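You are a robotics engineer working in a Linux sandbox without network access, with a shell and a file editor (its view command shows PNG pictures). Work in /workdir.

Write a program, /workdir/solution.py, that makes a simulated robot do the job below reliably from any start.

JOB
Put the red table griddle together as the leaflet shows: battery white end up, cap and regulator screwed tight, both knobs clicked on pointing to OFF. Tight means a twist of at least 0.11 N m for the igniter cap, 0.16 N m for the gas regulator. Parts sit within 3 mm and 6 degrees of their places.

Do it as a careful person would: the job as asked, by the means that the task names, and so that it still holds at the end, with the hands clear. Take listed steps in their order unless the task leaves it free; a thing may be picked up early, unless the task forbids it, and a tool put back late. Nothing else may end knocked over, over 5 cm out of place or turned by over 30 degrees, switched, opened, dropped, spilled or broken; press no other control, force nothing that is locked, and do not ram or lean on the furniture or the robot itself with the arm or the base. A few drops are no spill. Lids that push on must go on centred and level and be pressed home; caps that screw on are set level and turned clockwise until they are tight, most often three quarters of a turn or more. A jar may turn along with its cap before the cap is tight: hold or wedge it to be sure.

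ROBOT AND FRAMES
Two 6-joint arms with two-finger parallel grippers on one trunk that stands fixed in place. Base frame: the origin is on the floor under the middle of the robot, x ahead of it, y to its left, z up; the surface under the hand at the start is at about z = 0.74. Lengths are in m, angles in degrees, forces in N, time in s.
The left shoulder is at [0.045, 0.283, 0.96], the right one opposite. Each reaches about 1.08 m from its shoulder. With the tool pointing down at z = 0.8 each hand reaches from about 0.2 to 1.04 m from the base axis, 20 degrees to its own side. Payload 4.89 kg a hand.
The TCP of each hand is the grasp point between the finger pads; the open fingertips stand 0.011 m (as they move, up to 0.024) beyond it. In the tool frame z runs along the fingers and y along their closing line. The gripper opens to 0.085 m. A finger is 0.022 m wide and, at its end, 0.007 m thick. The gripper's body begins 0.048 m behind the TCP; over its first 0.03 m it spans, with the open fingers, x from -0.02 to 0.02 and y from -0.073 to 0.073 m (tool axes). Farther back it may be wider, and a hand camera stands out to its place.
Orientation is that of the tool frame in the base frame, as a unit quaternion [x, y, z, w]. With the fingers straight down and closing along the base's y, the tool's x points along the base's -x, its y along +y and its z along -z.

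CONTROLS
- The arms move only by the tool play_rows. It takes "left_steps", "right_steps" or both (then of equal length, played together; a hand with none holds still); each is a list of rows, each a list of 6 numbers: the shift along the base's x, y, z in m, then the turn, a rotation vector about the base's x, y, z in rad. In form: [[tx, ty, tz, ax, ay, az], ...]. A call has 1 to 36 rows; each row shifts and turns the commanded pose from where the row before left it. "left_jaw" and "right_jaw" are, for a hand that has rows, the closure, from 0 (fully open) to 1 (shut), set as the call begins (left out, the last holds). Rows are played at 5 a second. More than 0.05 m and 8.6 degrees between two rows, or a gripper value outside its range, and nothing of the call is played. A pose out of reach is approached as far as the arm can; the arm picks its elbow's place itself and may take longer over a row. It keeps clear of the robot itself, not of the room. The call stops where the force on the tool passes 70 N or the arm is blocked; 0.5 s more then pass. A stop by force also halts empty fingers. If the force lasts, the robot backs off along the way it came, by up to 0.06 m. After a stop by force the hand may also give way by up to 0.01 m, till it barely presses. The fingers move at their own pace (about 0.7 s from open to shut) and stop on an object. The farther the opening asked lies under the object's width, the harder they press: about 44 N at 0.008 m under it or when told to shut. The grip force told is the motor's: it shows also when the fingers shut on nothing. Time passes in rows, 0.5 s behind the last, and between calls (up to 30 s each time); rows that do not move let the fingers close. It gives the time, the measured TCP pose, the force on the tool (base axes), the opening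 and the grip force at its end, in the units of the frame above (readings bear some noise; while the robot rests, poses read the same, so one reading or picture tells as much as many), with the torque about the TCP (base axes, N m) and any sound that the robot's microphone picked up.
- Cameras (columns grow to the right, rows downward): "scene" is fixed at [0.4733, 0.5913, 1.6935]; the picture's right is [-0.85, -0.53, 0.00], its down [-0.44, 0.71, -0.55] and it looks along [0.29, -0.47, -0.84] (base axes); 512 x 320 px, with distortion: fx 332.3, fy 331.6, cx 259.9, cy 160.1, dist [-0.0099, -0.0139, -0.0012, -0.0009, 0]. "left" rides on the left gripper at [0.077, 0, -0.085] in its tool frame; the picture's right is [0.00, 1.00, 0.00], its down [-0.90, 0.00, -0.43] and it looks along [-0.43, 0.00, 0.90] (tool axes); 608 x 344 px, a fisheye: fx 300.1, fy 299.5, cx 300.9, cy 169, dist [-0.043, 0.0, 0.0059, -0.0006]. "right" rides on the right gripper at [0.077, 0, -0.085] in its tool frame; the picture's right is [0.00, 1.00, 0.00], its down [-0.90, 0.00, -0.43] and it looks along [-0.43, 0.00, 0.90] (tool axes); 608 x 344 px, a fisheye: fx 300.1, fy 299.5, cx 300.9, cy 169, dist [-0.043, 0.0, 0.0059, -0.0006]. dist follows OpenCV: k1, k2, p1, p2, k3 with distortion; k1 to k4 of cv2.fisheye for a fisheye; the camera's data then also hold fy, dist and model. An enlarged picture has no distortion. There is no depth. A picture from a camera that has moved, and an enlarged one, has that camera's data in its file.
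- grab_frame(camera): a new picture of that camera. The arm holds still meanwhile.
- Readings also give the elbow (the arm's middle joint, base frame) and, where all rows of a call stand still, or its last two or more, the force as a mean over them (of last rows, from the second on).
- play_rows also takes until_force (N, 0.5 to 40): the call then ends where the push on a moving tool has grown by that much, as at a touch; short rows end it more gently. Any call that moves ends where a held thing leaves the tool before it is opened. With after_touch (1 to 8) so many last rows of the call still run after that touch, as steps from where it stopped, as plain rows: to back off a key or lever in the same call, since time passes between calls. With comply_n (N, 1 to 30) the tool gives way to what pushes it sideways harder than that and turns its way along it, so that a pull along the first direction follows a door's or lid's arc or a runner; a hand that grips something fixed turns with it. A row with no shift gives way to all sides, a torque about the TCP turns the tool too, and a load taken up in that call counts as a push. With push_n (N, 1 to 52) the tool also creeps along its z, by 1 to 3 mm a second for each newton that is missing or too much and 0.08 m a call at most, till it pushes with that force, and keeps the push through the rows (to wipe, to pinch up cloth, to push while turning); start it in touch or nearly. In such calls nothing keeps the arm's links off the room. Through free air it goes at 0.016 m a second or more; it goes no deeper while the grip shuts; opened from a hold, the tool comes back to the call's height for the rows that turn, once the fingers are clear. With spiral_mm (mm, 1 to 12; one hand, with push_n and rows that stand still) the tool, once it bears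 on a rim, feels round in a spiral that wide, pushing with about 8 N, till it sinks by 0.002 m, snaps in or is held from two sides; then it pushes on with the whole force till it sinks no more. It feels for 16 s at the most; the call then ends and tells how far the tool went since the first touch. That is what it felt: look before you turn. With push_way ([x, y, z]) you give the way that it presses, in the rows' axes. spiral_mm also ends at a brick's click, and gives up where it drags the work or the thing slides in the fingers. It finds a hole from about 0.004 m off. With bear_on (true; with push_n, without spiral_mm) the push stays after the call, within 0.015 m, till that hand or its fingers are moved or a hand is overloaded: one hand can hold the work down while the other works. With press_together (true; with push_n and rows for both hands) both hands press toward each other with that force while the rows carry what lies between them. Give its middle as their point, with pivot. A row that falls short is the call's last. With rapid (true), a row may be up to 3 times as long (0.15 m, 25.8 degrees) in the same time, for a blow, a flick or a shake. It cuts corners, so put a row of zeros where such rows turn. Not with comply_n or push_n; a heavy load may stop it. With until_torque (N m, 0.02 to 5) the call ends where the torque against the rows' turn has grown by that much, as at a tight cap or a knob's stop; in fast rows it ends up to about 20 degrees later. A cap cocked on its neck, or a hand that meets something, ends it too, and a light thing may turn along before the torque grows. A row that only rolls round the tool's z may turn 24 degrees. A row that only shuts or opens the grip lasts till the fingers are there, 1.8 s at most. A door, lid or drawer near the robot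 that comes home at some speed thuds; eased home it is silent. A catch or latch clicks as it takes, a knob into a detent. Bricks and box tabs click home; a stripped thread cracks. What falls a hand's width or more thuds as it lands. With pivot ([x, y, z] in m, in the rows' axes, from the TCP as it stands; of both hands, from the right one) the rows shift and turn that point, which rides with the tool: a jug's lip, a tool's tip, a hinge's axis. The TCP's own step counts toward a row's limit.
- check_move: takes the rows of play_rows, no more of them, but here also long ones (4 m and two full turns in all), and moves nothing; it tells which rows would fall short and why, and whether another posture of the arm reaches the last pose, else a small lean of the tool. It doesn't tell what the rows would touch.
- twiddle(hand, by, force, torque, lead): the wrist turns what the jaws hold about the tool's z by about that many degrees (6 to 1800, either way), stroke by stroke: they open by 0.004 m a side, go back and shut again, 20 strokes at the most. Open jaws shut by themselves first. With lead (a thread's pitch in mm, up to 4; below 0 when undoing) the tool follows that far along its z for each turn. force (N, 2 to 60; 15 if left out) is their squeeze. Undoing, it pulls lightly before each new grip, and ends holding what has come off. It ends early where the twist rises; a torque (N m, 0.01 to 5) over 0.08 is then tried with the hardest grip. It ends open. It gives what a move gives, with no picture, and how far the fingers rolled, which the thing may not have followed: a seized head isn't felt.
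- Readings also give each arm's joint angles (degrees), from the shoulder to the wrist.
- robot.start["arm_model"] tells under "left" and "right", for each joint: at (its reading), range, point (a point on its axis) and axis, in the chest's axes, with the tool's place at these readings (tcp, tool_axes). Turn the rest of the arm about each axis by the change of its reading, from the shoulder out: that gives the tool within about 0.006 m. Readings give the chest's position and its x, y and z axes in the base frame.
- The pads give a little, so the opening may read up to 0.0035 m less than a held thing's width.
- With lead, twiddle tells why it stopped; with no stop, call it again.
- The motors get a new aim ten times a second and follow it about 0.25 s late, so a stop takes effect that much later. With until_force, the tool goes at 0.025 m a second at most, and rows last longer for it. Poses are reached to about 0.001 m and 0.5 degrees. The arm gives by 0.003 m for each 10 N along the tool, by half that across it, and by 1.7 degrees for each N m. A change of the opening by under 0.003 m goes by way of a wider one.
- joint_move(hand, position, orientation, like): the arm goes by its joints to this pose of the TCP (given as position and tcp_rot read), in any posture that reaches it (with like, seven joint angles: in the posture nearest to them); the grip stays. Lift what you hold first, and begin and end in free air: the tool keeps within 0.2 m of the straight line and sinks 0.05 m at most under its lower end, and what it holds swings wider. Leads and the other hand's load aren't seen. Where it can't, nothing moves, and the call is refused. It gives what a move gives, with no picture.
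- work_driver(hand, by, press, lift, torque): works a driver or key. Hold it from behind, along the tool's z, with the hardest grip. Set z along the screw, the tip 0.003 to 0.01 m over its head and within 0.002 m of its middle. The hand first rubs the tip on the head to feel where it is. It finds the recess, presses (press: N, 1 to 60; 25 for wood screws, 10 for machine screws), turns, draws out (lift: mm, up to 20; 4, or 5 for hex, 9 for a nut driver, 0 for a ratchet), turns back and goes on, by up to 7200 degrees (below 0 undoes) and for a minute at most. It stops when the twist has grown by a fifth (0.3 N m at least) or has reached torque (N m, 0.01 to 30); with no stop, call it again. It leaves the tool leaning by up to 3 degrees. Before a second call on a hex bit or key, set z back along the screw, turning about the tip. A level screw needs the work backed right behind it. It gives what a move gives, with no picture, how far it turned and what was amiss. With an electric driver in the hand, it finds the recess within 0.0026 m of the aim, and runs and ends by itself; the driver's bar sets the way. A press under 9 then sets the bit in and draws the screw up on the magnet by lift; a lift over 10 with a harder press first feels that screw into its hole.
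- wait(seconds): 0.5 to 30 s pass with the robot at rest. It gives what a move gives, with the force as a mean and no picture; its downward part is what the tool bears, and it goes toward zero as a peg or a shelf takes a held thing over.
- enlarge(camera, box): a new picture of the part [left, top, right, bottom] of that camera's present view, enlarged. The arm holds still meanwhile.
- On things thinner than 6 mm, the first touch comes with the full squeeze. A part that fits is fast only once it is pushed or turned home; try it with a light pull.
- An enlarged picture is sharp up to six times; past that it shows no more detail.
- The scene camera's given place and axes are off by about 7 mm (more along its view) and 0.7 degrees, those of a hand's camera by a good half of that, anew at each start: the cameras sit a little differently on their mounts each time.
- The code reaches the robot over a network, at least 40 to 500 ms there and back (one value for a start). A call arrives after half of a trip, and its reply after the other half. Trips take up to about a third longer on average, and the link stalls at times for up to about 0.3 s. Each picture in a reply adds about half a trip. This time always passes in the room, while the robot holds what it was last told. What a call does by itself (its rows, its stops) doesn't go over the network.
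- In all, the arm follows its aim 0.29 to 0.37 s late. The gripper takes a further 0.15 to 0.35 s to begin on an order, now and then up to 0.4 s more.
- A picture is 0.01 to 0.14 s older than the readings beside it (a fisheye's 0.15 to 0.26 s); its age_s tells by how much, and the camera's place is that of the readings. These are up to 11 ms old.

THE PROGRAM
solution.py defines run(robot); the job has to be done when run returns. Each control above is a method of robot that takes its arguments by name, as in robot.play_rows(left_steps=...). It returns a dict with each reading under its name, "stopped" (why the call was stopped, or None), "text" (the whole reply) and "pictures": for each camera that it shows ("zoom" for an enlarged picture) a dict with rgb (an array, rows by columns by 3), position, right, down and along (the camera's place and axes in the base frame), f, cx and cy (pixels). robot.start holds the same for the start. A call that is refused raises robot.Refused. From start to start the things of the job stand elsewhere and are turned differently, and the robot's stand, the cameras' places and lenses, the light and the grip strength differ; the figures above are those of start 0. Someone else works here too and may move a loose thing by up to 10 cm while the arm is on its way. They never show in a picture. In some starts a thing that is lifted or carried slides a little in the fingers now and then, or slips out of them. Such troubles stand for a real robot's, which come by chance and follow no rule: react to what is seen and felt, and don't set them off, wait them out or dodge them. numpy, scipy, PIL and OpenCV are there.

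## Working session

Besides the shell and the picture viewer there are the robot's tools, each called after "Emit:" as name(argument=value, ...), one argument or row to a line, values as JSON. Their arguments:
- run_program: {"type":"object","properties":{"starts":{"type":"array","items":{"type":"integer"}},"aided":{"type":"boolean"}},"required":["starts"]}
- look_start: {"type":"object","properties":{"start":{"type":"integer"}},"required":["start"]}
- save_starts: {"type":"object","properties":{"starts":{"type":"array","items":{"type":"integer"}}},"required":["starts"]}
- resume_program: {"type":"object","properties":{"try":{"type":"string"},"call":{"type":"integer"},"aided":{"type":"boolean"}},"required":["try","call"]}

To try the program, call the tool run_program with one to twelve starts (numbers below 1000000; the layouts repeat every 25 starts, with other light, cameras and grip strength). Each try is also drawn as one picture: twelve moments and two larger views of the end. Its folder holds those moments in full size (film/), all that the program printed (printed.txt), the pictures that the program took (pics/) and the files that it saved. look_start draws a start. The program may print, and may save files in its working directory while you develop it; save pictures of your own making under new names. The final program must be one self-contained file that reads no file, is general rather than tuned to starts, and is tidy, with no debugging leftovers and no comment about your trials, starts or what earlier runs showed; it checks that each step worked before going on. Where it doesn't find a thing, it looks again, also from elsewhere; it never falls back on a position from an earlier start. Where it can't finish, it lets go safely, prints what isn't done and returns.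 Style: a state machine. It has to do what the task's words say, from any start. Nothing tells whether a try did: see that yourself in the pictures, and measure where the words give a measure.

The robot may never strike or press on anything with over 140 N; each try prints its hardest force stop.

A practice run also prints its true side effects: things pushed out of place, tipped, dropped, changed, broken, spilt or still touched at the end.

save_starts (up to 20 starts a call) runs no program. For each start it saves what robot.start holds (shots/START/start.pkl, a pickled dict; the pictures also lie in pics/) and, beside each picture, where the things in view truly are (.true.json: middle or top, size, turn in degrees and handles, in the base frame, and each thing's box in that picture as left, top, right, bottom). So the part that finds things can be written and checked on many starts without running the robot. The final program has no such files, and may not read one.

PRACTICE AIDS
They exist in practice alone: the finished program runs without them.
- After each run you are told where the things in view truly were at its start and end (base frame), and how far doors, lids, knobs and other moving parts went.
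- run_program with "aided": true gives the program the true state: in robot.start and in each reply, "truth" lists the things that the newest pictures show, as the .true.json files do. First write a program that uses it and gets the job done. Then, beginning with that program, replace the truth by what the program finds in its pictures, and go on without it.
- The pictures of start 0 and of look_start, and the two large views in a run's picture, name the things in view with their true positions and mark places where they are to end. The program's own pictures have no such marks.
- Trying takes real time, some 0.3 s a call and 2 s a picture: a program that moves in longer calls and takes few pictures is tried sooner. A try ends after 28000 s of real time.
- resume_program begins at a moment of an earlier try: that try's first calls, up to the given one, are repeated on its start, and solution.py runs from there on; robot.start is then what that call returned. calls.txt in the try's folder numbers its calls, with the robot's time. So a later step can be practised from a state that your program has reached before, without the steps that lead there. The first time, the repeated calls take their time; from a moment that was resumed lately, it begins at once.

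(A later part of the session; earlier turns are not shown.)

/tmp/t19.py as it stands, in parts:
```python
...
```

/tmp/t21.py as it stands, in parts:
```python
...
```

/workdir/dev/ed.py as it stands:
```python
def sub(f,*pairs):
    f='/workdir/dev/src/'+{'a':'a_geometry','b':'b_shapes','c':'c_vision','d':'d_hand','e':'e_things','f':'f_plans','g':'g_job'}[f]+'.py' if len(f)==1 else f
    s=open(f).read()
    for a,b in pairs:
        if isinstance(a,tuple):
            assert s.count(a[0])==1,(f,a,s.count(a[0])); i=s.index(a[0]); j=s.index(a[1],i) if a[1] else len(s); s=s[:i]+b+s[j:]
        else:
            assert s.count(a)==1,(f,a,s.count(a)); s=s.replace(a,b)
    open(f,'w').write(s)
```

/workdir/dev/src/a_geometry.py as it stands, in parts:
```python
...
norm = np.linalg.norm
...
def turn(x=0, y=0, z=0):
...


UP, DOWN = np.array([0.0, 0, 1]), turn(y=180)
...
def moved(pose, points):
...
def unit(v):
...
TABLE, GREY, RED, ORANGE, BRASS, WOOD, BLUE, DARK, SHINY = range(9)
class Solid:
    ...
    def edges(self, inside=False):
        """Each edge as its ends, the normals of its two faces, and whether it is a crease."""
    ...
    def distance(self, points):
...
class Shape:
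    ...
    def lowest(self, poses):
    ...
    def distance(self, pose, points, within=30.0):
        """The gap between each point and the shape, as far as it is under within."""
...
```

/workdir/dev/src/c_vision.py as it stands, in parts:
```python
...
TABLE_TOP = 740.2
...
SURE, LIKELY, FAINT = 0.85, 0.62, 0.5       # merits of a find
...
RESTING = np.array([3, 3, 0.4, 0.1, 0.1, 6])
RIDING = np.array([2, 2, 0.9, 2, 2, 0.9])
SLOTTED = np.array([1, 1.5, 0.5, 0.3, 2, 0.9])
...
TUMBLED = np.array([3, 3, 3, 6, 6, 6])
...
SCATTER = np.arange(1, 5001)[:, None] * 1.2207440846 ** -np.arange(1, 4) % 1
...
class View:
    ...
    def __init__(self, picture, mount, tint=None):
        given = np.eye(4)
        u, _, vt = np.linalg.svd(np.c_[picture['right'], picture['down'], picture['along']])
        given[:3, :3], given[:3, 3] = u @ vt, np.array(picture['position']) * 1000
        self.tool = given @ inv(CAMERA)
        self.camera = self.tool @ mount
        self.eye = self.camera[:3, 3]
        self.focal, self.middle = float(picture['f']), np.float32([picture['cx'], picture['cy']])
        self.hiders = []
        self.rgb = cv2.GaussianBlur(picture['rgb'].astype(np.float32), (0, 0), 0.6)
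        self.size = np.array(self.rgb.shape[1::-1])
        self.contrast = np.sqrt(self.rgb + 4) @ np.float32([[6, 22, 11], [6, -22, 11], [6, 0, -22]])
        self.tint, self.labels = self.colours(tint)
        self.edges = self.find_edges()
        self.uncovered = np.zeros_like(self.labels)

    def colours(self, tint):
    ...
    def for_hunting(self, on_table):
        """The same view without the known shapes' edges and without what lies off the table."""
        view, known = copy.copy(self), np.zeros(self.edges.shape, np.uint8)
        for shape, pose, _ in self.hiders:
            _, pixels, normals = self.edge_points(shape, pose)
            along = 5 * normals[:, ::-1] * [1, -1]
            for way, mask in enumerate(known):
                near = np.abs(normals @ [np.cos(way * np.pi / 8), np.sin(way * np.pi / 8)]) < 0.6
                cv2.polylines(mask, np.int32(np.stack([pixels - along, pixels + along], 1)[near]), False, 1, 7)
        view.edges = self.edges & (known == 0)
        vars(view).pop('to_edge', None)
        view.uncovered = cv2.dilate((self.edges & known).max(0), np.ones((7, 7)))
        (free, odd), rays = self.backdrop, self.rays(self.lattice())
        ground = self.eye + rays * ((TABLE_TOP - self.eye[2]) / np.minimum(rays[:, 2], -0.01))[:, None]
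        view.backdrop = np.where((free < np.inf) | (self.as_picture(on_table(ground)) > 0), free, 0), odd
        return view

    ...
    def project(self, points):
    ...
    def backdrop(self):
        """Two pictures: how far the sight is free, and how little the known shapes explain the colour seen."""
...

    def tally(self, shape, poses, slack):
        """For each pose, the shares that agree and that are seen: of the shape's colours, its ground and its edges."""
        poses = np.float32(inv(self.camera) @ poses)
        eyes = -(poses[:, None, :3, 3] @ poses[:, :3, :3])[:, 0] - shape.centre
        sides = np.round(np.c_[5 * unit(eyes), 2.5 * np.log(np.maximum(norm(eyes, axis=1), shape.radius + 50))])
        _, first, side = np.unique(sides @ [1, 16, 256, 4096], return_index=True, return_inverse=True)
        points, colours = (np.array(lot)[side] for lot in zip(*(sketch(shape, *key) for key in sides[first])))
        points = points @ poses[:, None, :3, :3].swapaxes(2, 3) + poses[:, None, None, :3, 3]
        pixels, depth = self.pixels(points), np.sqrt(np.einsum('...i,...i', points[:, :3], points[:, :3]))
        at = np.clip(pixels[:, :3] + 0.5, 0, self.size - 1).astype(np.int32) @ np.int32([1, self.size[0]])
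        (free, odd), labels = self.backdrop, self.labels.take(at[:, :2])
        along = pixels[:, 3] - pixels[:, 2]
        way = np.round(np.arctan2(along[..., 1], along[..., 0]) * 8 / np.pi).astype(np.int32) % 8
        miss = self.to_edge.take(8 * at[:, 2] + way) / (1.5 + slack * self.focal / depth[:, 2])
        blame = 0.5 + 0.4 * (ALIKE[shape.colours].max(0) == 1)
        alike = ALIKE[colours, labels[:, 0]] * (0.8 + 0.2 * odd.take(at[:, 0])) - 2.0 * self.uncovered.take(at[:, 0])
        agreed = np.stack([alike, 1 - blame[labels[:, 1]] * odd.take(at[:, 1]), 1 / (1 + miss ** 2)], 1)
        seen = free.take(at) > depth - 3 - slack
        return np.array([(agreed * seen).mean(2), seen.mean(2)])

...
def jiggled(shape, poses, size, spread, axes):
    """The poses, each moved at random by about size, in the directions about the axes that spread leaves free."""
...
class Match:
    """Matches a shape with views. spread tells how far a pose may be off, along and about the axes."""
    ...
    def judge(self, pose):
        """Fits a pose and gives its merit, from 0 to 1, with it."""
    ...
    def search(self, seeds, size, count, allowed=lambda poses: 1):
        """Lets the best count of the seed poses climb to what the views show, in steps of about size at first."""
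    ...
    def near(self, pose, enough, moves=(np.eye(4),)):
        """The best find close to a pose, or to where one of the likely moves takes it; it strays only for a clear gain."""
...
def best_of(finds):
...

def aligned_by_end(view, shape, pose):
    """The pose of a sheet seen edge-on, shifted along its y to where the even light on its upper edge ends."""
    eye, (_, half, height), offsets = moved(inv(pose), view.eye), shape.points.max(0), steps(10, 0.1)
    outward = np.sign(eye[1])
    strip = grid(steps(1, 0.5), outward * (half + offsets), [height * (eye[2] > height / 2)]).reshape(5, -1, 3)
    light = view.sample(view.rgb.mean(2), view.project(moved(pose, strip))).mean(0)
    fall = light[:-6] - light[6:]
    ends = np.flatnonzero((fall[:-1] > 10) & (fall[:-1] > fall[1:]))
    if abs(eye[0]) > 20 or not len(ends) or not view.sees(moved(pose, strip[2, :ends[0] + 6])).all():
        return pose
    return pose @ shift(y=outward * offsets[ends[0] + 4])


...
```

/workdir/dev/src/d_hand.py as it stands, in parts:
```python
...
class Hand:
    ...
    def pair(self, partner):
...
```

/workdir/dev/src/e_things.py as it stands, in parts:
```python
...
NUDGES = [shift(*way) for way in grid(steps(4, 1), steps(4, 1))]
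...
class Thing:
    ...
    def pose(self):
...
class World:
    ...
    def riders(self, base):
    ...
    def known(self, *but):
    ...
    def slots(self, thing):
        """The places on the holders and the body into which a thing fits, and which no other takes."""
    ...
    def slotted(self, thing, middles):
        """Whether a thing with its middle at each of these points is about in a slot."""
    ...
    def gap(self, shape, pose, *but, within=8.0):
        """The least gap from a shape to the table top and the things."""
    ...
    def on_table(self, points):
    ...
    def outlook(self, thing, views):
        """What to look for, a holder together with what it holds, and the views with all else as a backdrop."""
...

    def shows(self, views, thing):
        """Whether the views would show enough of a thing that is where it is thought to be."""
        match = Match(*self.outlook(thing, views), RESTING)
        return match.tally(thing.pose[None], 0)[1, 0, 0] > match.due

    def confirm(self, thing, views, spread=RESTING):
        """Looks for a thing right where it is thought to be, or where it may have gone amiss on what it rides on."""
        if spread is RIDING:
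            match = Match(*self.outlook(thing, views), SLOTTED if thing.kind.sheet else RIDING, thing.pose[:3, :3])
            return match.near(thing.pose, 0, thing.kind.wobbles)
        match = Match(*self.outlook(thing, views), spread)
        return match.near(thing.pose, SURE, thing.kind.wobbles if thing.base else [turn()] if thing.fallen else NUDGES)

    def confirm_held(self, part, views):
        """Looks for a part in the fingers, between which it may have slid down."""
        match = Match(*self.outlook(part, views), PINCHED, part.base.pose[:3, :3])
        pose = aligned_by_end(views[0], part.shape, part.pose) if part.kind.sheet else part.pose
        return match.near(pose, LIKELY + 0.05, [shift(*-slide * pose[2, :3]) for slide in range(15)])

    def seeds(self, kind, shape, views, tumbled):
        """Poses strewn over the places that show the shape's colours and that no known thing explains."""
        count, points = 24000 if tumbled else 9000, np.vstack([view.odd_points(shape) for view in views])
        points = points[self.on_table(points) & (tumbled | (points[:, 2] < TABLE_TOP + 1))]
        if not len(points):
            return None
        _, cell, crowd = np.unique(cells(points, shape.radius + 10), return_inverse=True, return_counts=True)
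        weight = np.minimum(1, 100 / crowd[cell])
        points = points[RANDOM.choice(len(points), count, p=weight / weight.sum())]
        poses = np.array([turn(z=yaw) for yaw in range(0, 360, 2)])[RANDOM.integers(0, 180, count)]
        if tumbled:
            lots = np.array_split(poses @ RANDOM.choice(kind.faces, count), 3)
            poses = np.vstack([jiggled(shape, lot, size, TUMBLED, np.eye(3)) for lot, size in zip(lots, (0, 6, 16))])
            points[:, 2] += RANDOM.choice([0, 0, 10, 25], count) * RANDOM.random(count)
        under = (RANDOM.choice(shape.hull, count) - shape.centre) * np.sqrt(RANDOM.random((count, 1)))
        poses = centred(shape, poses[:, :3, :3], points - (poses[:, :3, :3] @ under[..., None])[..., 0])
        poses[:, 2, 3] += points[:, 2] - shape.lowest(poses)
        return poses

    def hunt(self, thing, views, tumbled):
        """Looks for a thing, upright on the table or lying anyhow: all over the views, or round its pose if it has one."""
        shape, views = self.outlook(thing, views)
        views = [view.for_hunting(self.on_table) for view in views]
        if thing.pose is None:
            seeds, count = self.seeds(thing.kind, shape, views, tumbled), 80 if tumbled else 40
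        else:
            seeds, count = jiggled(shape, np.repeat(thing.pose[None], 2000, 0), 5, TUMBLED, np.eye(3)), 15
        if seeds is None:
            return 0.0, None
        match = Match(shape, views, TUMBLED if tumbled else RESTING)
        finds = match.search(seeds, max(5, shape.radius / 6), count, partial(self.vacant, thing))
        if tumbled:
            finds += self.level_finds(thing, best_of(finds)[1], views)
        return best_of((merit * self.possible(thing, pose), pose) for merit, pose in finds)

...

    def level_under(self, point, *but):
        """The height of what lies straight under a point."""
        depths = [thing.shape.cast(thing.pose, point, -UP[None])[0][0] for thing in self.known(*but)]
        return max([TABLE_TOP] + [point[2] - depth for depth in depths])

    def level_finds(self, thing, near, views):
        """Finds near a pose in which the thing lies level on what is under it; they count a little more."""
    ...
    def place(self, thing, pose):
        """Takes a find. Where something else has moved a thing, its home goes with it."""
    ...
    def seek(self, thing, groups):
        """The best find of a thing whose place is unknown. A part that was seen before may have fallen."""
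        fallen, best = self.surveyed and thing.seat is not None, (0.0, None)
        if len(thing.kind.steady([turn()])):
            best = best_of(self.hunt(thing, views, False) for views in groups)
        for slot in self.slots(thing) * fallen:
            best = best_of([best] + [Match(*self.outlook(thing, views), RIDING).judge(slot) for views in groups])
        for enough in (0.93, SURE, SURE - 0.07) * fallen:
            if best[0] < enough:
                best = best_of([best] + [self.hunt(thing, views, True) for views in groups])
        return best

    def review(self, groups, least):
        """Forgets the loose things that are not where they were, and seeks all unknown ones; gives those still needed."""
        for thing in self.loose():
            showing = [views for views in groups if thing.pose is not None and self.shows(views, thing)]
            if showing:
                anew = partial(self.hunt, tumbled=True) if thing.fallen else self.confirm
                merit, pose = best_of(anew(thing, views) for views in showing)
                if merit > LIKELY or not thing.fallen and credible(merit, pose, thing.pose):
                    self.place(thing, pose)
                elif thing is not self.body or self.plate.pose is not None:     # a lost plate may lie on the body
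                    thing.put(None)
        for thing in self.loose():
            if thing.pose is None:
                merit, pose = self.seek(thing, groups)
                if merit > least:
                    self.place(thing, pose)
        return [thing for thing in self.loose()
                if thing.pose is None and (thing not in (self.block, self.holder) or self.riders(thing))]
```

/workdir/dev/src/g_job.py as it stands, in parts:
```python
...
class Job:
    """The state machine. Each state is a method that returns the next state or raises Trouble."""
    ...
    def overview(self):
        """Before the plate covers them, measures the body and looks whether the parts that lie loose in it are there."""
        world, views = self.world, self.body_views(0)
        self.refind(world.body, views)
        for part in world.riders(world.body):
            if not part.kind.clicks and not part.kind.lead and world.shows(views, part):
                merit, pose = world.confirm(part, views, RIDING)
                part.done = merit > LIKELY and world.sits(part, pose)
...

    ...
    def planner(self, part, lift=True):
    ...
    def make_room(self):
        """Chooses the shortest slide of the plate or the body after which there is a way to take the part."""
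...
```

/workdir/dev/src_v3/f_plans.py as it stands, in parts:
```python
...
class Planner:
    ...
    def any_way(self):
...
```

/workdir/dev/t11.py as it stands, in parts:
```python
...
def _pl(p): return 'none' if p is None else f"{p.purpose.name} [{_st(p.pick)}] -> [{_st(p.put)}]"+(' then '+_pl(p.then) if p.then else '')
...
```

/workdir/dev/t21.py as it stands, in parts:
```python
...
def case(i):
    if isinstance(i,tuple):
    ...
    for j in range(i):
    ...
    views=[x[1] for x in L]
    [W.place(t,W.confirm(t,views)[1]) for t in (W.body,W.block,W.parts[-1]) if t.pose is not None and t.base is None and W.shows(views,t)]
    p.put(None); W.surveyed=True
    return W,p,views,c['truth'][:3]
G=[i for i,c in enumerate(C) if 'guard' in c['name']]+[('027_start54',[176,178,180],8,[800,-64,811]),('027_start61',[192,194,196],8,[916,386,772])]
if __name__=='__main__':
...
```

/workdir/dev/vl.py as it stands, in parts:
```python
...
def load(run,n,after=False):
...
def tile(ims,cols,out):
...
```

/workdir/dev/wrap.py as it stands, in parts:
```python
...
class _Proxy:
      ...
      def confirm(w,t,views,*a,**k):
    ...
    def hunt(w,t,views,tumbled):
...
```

```bash
cd /workdir/dev; rm -rf src_v4; cp -r src src_v4; python - <<'E'
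from ed import sub
sub('c',
('''        view.uncovered = cv2.dilate((self.edges & known).max(0), np.ones((7, 7)))
''','''        view.uncovered = cv2.dilate((self.edges & known).max(0), np.ones((7, 7)))
        view.plain = (cv2.dilate(np.uint8(self.edges.max(0)), np.ones((3, 3))) == 0) * np.where(self.labels == DARK, 0.4, 1)
'''),
('''        self.uncovered = np.zeros_like(self.labels)
''','''        self.uncovered = self.plain = np.zeros_like(self.labels)
'''),
('''    def tally(self, shape, poses, slack):
        """For each pose, the shares''','''    def lines(self):
        """The long straight edges, each as the rays of its two ends."""
        found = cv2.HoughLinesP(np.uint8(self.edges.max(0) & (self.backdrop[0] > 0)), 1, np.pi / 360, 25,
                                minLineLength=30, maxLineGap=4)
        return self.rays(np.zeros((0, 2)) if found is None else found.reshape(-1, 2)).reshape(-1, 2, 3)

    def tally(self, shape, poses, slack):
        """For each pose, the shares'''),
('''def aligned_by_end(''','''def along_lines(shape, views):
    """Poses of a sheet that has its foot on a straight edge which two of the views show."""
    half, ends = shape.points[:, 1].max(), [np.zeros((0, 2, 3))]
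    for (view, rays), (other, bounds) in itertools.permutations([(view, view.lines()) for view in views], 2):
        normals = np.cross(bounds[:, 0], bounds[:, 1])
        depths = normals @ (other.eye - view.eye) / (rays @ normals.T + 1e-12)
        points = view.eye + rays[:, None] * depths.swapaxes(1, 2)[..., None]
        middles = points.mean(2) - other.eye
        ends.append(points[(np.cross(bounds[:, 0], middles) * np.cross(middles, bounds[:, 1])).sum(2) > 0])
    ends = np.vstack(ends + [pair[:, ::-1] for pair in ends])
    lengths = norm(ends[:, 1] - ends[:, 0], axis=1) / half
    ends = ends[(lengths > 0.6) & (lengths < 2.2) & (np.abs(ends[..., 2] - TABLE_TOP - 63).max(1) < 67)][:1500]
    along, frames = unit(ends[:, 1] - ends[:, 0]), np.tile(np.eye(4), (len(ends), 1, 1))
    across = unit(np.cross(along, UP))
    frames[:, :3] = np.stack([across, along, np.cross(across, along), ends[:, 0] + half * along], 2)
    poses = (frames[:, None] @ [turn(y=roll) for roll in range(0, 360, 10)]).reshape(-1, 4, 4)
    return poses[shape.lowest(poses) > TABLE_TOP - 6]


def plain_face(shape, views, poses):
    """For each pose of a sheet, how well the views show its face as light and free of edges."""
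    marks = shape.centre + (SCATTER[:40] - 0.5) * np.maximum(np.ptp(shape.points, axis=0) - 14, 0)
    points, plain, seen = marks @ poses[:, :3, :3].swapaxes(1, 2) + poses[:, None, :3, 3], 0, 0
    for view in views:
        x, y = np.moveaxis(np.clip(view.project(points) + 0.5, 0, view.size - 1).astype(int), 2, 0)
        facing = np.abs((unit(points[:, :1] - view.eye) * poses[:, None, :3, 0]).sum(2))
        weight = np.minimum(facing / 0.3, 1) * (view.backdrop[0][y, x] > norm(points - view.eye, axis=2) - 6)
        plain, seen = plain + (weight * view.plain[y, x]).mean(1), seen + weight.mean(1)
    return np.minimum(plain / np.maximum(seen, 1.2) / 0.9, 1)


def aligned_by_end('''))
sub('e',
(('''    def confirm(self, thing, views, spread=RESTING):''','''    def confirm_held('''),'''    def confirm(self, thing, views, spread=RESTING):
        """Looks for a thing right where it is thought to be, or where it may have gone amiss on what it rides on."""
        if spread is RIDING:
            return self.confirm_slot(thing, views, thing.pose)
        match = Match(*self.outlook(thing, views), spread)
        return match.near(thing.pose, SURE, thing.kind.wobbles if thing.base else [turn()] if thing.fallen else NUDGES)

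    def confirm_slot(self, part, views, slot):
        match = Match(*self.outlook(part, views), SLOTTED if part.kind.sheet else RIDING, slot[:3, :3])
        return match.near(slot, 0, part.kind.wobbles)

'''),
(('''        if thing.pose is None:
            seeds, count = self.seeds(''','''    def level_under('''),'''        match, finds = Match(shape, views, TUMBLED if tumbled else RESTING), []

        def allowed(poses):
            return self.vacant(thing, poses) * (plain_face(shape, views, poses) if thing.kind.sheet else 1)

        if thing.pose is not None:
            starts = [(jiggled(shape, np.repeat(thing.pose[None], 2000, 0), 5, TUMBLED, np.eye(3)), 15)]
        else:
            starts = [(self.seeds(thing.kind, shape, views, tumbled), 80 if tumbled else 40)]
        for seeds, count in starts:
            finds += match.search(seeds, max(5, shape.radius / 6), count, allowed) if len(seeds) else []
        if thing.kind.sheet and len(seeds := along_lines(shape, views)):
            finds += match.search(seeds, 4, 30, allowed)
        finds = [(merit * allowed(pose[None])[0], pose) for merit, pose in finds]
        if tumbled and finds:
            finds += [(merit * allowed(pose[None])[0], pose) for merit, pose in self.level_finds(thing, best_of(finds)[1], views)]
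        return best_of((merit * self.possible(thing, pose), pose) for merit, pose in finds)

    def vacant(self, thing, poses):
        """Whether a thing at each pose is over the table, not inside a known thing and not the double of one."""
        shape, inner = thing.shape, np.ptp(thing.shape.corners, axis=0).min() / 2
        low, middles, high = (poses[:, :3] @ np.r_[shape.centre * [1, 1, share], 1] for share in (0.4, 1, 1.6))
        vacant = self.on_table(middles)
        for other in self.known(thing, *self.riders(thing)):
            vacant &= other.shape.distance(other.pose, middles, 6) > min(inner, 9) - 4
            if other.shape.colours == shape.colours:
                vacant &= np.maximum(*(other.shape.distance(other.pose, marks, 6) for marks in (low, high))) > 5
        return vacant | self.slotted(thing, middles)

    def possible(self, thing, pose):
        """Whether a thing at a pose is borne by something and not inside anything."""
        borne = abs(self.gap(thing.shape, pose, thing, *self.riders(thing))) < 6
        return self.slotted(thing, moved(pose, [thing.shape.centre]))[0] or borne and self.vacant(thing, pose[None])[0]

'''),
('''        if not len(points):
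            return None
''','''        if not len(points):
            return []
'''),
('''[Match(*self.outlook(thing, views), RIDING).judge(slot) for views in groups])''','''[self.confirm_slot(thing, views, slot) for views in groups])'''))
E
cat > t23.py <<'E'
from t21 import *
for n,i in enumerate(G):
    if n%2!=int(sys.argv[1]): continue
    try: W,p,views,truth=case(i)
    except Exception as e: print(n,e); continue
    t0=time.time(); out=[]
    for s in W.slots(p):
        m,T=W.confirm_slot(p,views,s); out.append(f"{m:.2f}{'*' if norm(moved(T,p.shape.centre)-truth)<8 else ''}/{Match(*W.outlook(p,views),RIDING).tally(s[None],0)[1,0,0]:.1f}")
    m,T=W.hunt(p,views,True); e=norm(moved(T,p.shape.centre)-truth)
    pickle.dump((m,T),open(f'/tmp/guard{n}.pkl','wb'))
    print(n,i if not isinstance(i,tuple) else i[0],'slots',*out,'| hunt',f'{m:.2f} e{e:.0f}',T[2,:3].round(2),f'{time.time()-t0:.0f}s',flush=True)
E
sed -i "s/\[192,194,196\],8,/[192,194,196],8,/" t21.py; ls /workdir/runs/027_start61/look19*; (OMP_NUM_THREADS=1 python t23.py 0 > /tmp/a.txt 2>&1 &) ; OMP_NUM_THREADS=1 python t23.py 1 > /tmp/b.txt 2>&1; sleep 20; cat /tmp/a.txt /tmp/b.txt | sort -n
```

```text
/workdir/runs/027_start61/look192.pkl
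/workdir/runs/027_start61/look194.pkl
/workdir/runs/027_start61/look196.pkl
/workdir/runs/027_start61/look198.pkl
0 3 slots 0.14/0.3 0.24/1.1 0.56/1.1 | hunt 0.80 e1 [0.9  0.44 0.03] 17s
1 4 slots 0.00/0.0 0.62/1.2 0.36/2.3 0.45/2.5 | hunt 0.95 e1 [ 0.95 -0.21 -0.22] 17s
2 10 slots 0.81/0.4 0.37/2.6 | hunt 0.91 e2 [-0.88 -0.   -0.48] 17s
3 11 slots 0.00/0.0 0.68/1.5 0.40/2.3 | hunt 0.68 e301 [-0.86 -0.11 -0.51] 16s
4 16 slots 0.57/0.7 0.48/1.8 | hunt 0.91 e1 [ 0.9   0.01 -0.44] 15s
5 17 slots 0.00/0.0 0.00/0.0 0.36/0.9 | hunt 1.00 e1 [-1. -0.  0.] 13s
6 18 slots 0.00/0.0 0.58/0.4 0.39/2.3 0.45/2.5 | hunt 0.91 e2 [ 0.88 -0.06  0.47] 18s
7 27 slots 0.70/0.5 0.86*/2.6 | hunt 0.47 e169 [-0.86 -0.42 -0.3 ] 18s
8 28 slots 0.00/0.0 0.41/0.5 0.93*/2.9 | hunt 0.66 e160 [-0.84 -0.09  0.54] 23s
9 29 slots 0.00/0.0 0.61/2.4 0.67/0.9 0.45/1.1 | hunt 1.01 e1 [-1. -0. -0.] 24s
10 37 slots 0.65/0.2 0.60/2.5 | hunt 0.78 e1 [-0.53 -0.01  0.85] 20s
11 45 slots 0.62/0.1 0.46/2.7 | hunt 0.76 e1 [-0.84 -0.01  0.54] 19s
12 46 slots 0.00/0.0 0.67/2.2 0.48/1.2 | hunt 1.00 e1 [-1. -0. -0.] 17s
13 47 slots 0.00/0.0 0.53/1.1 0.37/2.1 0.54/2.3 | hunt 0.95 e2 [-1. -0.  0.] 18s
14 52 slots 0.71/0.1 0.44/2.7 | hunt 0.76 e2 [-0.81  0.05  0.58] 16s
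15 53 slots 0.00/0.0 0.45/0.4 0.49/2.7 | hunt 0.72 e2 [-0.96 -0.    0.26] 17s
16 62 slots 0.66/1.3 0.52/1.9 | hunt 0.86 e2 [-0.91 -0.01 -0.42] 20s
17 63 slots 0.00/0.0 0.52/0.7 0.31/2.4 | hunt 0.84 e2 [-1.    0.04  0.04] 20s
18 64 slots 0.00/0.0 0.37/0.3 0.34/2.7 0.27/2.9 | hunt 0.70 e2 [-1.  0.  0.] 17s
19 027_start54 slots 0.88*/2.7 0.00/0.0 0.00/0.0 | hunt 0.67 e61 [-0.78 -0.02  0.62] 19s
```

```bash
cd /workdir/dev; tail -n 1 /tmp/a.txt; python - <<'E'
from ed import sub
sub('e',
('''    def shows(self, views, thing):
        """Whether the views would show enough of a thing that is where it is thought to be."""
        match = Match(*self.outlook(thing, views), RESTING)
        return match.tally(thing.pose[None], 0)[1, 0, 0] > match.due
''','''    def shows(self, views, thing, pose):
        """Whether the views would show enough of a thing at a pose."""
        match = Match(*self.outlook(thing, views), RESTING)
        return match.tally(pose[None], 0)[1, 0, 0] > match.due
'''),
('''        for slot in self.slots(thing) * fallen:
            best = best_of([best] + [self.confirm_slot(thing, views, slot) for views in groups])
''','''        slotted = [self.confirm_slot(thing, views, slot) for slot in self.slots(thing) * fallen
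                   for views in groups if self.shows(views, thing, slot)]
        best = best_of([best] + [find for find in slotted if find[0] > 0.72])
'''),
('self.shows(views, thing)]','self.shows(views, thing, thing.pose)]'))
sub('g',('world.shows(views, part):','world.shows(views, part, part.pose):'))
E
sed -i 's/W.shows(views,t)/W.shows(views,t,t.pose)/' t21.py t8.py t19.py
cat > t24.py <<'E'
from t21 import *
from t11 import _pl
from vl import _R
for n,i in enumerate(G):
    if n%2!=int(sys.argv[1]) or len(sys.argv)>2 and str(n) not in sys.argv[2:]: continue
    W,p,views,truth=case(i); m,T=pickle.load(open(f'/tmp/guard{n}.pkl','rb'))
    if norm(moved(T,p.shape.centre)-truth)>8: continue
    job=Job(_R); job.world=W; job.part=p; W.place(p,T); t0=time.time()
    plan=job.planner(p).any_way()
    print(n,i,moved(T,p.shape.centre).round(),T[2,:3].round(2),_pl(plan),plan is None and job.make_room() and (job.sled.kind.name,job.way.round()),f'{time.time()-t0:.0f}s',flush=True)
E
(OMP_NUM_THREADS=1 python t24.py 0 > /tmp/a.txt 2>&1 &) ; OMP_NUM_THREADS=1 python t24.py 1 > /tmp/b.txt 2>&1; sleep 20; cat /tmp/a.txt /tmp/b.txt | sort -n | cut -c1-330
```

```text
20 027_start61 slots 0.00/0.0 0.55/0.2 0.88*/2.8 | hunt 0.60 e227 [-0.68  0.04 -0.73] 21s
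0 3 [846. 163. 782.] [0.9  0.44 0.03] PASS [l w52+20 c5.0 lean4 hd-86] -> [l w52+20.0 c0.0 lean45 hd0] then SEAT [r w3+20.0 c0.0 lean45 hd31] -> [r w3+9 c0.8 lean0 hd3] False 3s
1 4 [812. 302. 779.] [ 0.95 -0.21 -0.22] PASS [l w52+20 c5.0 lean13 hd-50] -> [l w52+20.0 c0.0 lean47 hd-159] then SEAT [r w3+20.0 c0.0 lean47 hd21] -> [r w3+9 c1.8 lean15 hd4] False 1s
2 10 [986. 377. 755.] [-0.88 -0.   -0.48] none False 1s
4 16 [968. 312. 751.] [ 0.9   0.01 -0.44] none False 16s
5 17 [1016.  248.  741.] [-1. -0.  0.] none False 1s
6 18 [853. 350. 757.] [ 0.88 -0.06  0.47] none False 12s
9 29 [839. 260. 742.] [-1. -0. -0.] none False 36s
10 37 [932. 336. 783.] [-0.53 -0.01  0.85] SEAT [l w3+20 c7.8 lean32 hd-85] -> [l w3+9 c2.3 lean0 hd84] False 0s
11 45 [942. 431. 774.] [-0.84 -0.01  0.54] none False 1s
12 46 [899. 289. 741.] [-1. -0. -0.] none ('body', array([-18.,  18.,   0.])) 33s
13 47 [834. 352. 742.] [-1. -0.  0.] none ('cooking plate', array([-18., -18.,   0.])) 16s
14 52 [937. 386. 772.] [-0.81  0.05  0.58] none False 1s
15 53 [939. 398. 764.] [-0.96 -0.    0.26] none False 2s
16 62 [955. 264. 752.] [-0.91 -0.01 -0.42] none False 24s
17 63 [895. 323. 760.] [-1.    0.04  0.04] none False 45s
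18 64 [933. 357. 765.] [-1.  0.  0.] STAGE [l w52+10 c6.9 lean0 hd-114] -> [l w52+10 c0.5 lean0 hd-45] False 3s
```

```bash
cd /workdir; ls dev dev/src; wc -l dev/src/*
```

```text
dev:
ba.pkl
ba.py
ba2.pkl
ba2.py
ba3.pkl
ba3.py
base.py
bench.py
body.json
body.png
build.py
chk.py
col.pkl
col.py
d12.py
drops.pkl
drops.py
ed.py
exp.py
f_job_old.py
fit2.py
fitbody.py
fitparts.py
geo.py
leaf.png
lg.py
lib.py
m.png
m2.png
mont.py
mr.py
mv.py
mv_0.json
mv_1.json
mv_10.json
mv_11.json
mv_2.json
mv_3.json
mv_4.json
mv_5.json
mv_6.json
mv_7.json
mv_8.json
mv_9.json
mv_a.txt
mv_b.txt
o_bodyL_0.png
o_bodyL_1.png
o_bodyL_2.png
o_bodyL_3.png
o_bodyL_5.png
o_bodyL_6.png
o_bodyL_7.png
o_bodyL_8.png
o_bodyL_9.png
o_bodyR_0.png
o_bodyR_1.png
o_bodyR_2.png
o_bodyR_3.png
o_bodyR_5.png
o_bodyR_6.png
o_bodyR_8.png
ortho.py
seats.py
src
src_v1
src_v2
src_v3
src_v4
t1.py
t1.txt
t10.py
t11.py
t12.py
t13.py
t14.py
t15.py
t19.py
t2.py
t20.py
t21.py
t22.py
t23.py
t24.py
t3.py
t4.py
t4b.txt
t5.py
t6.py
t7.py
t7a.txt
t7b.txt
t8.py
t8a.txt
t8b.txt
t9.py
top.py
tri.py
vl.py
wrap.py
wrap_old.py
x1.py
x2.py

dev/src:
a_geometry.py
b_shapes.py
c_vision.py
d_hand.py
e_things.py
f_plans.py
g_job.py
   208 dev/src/a_geometry.py
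   114 dev/src/b_shapes.py
   422 dev/src/c_vision.py
   187 dev/src/d_hand.py
   452 dev/src/e_things.py
   167 dev/src/f_plans.py
   583 dev/src/g_job.py
  2133 total
```

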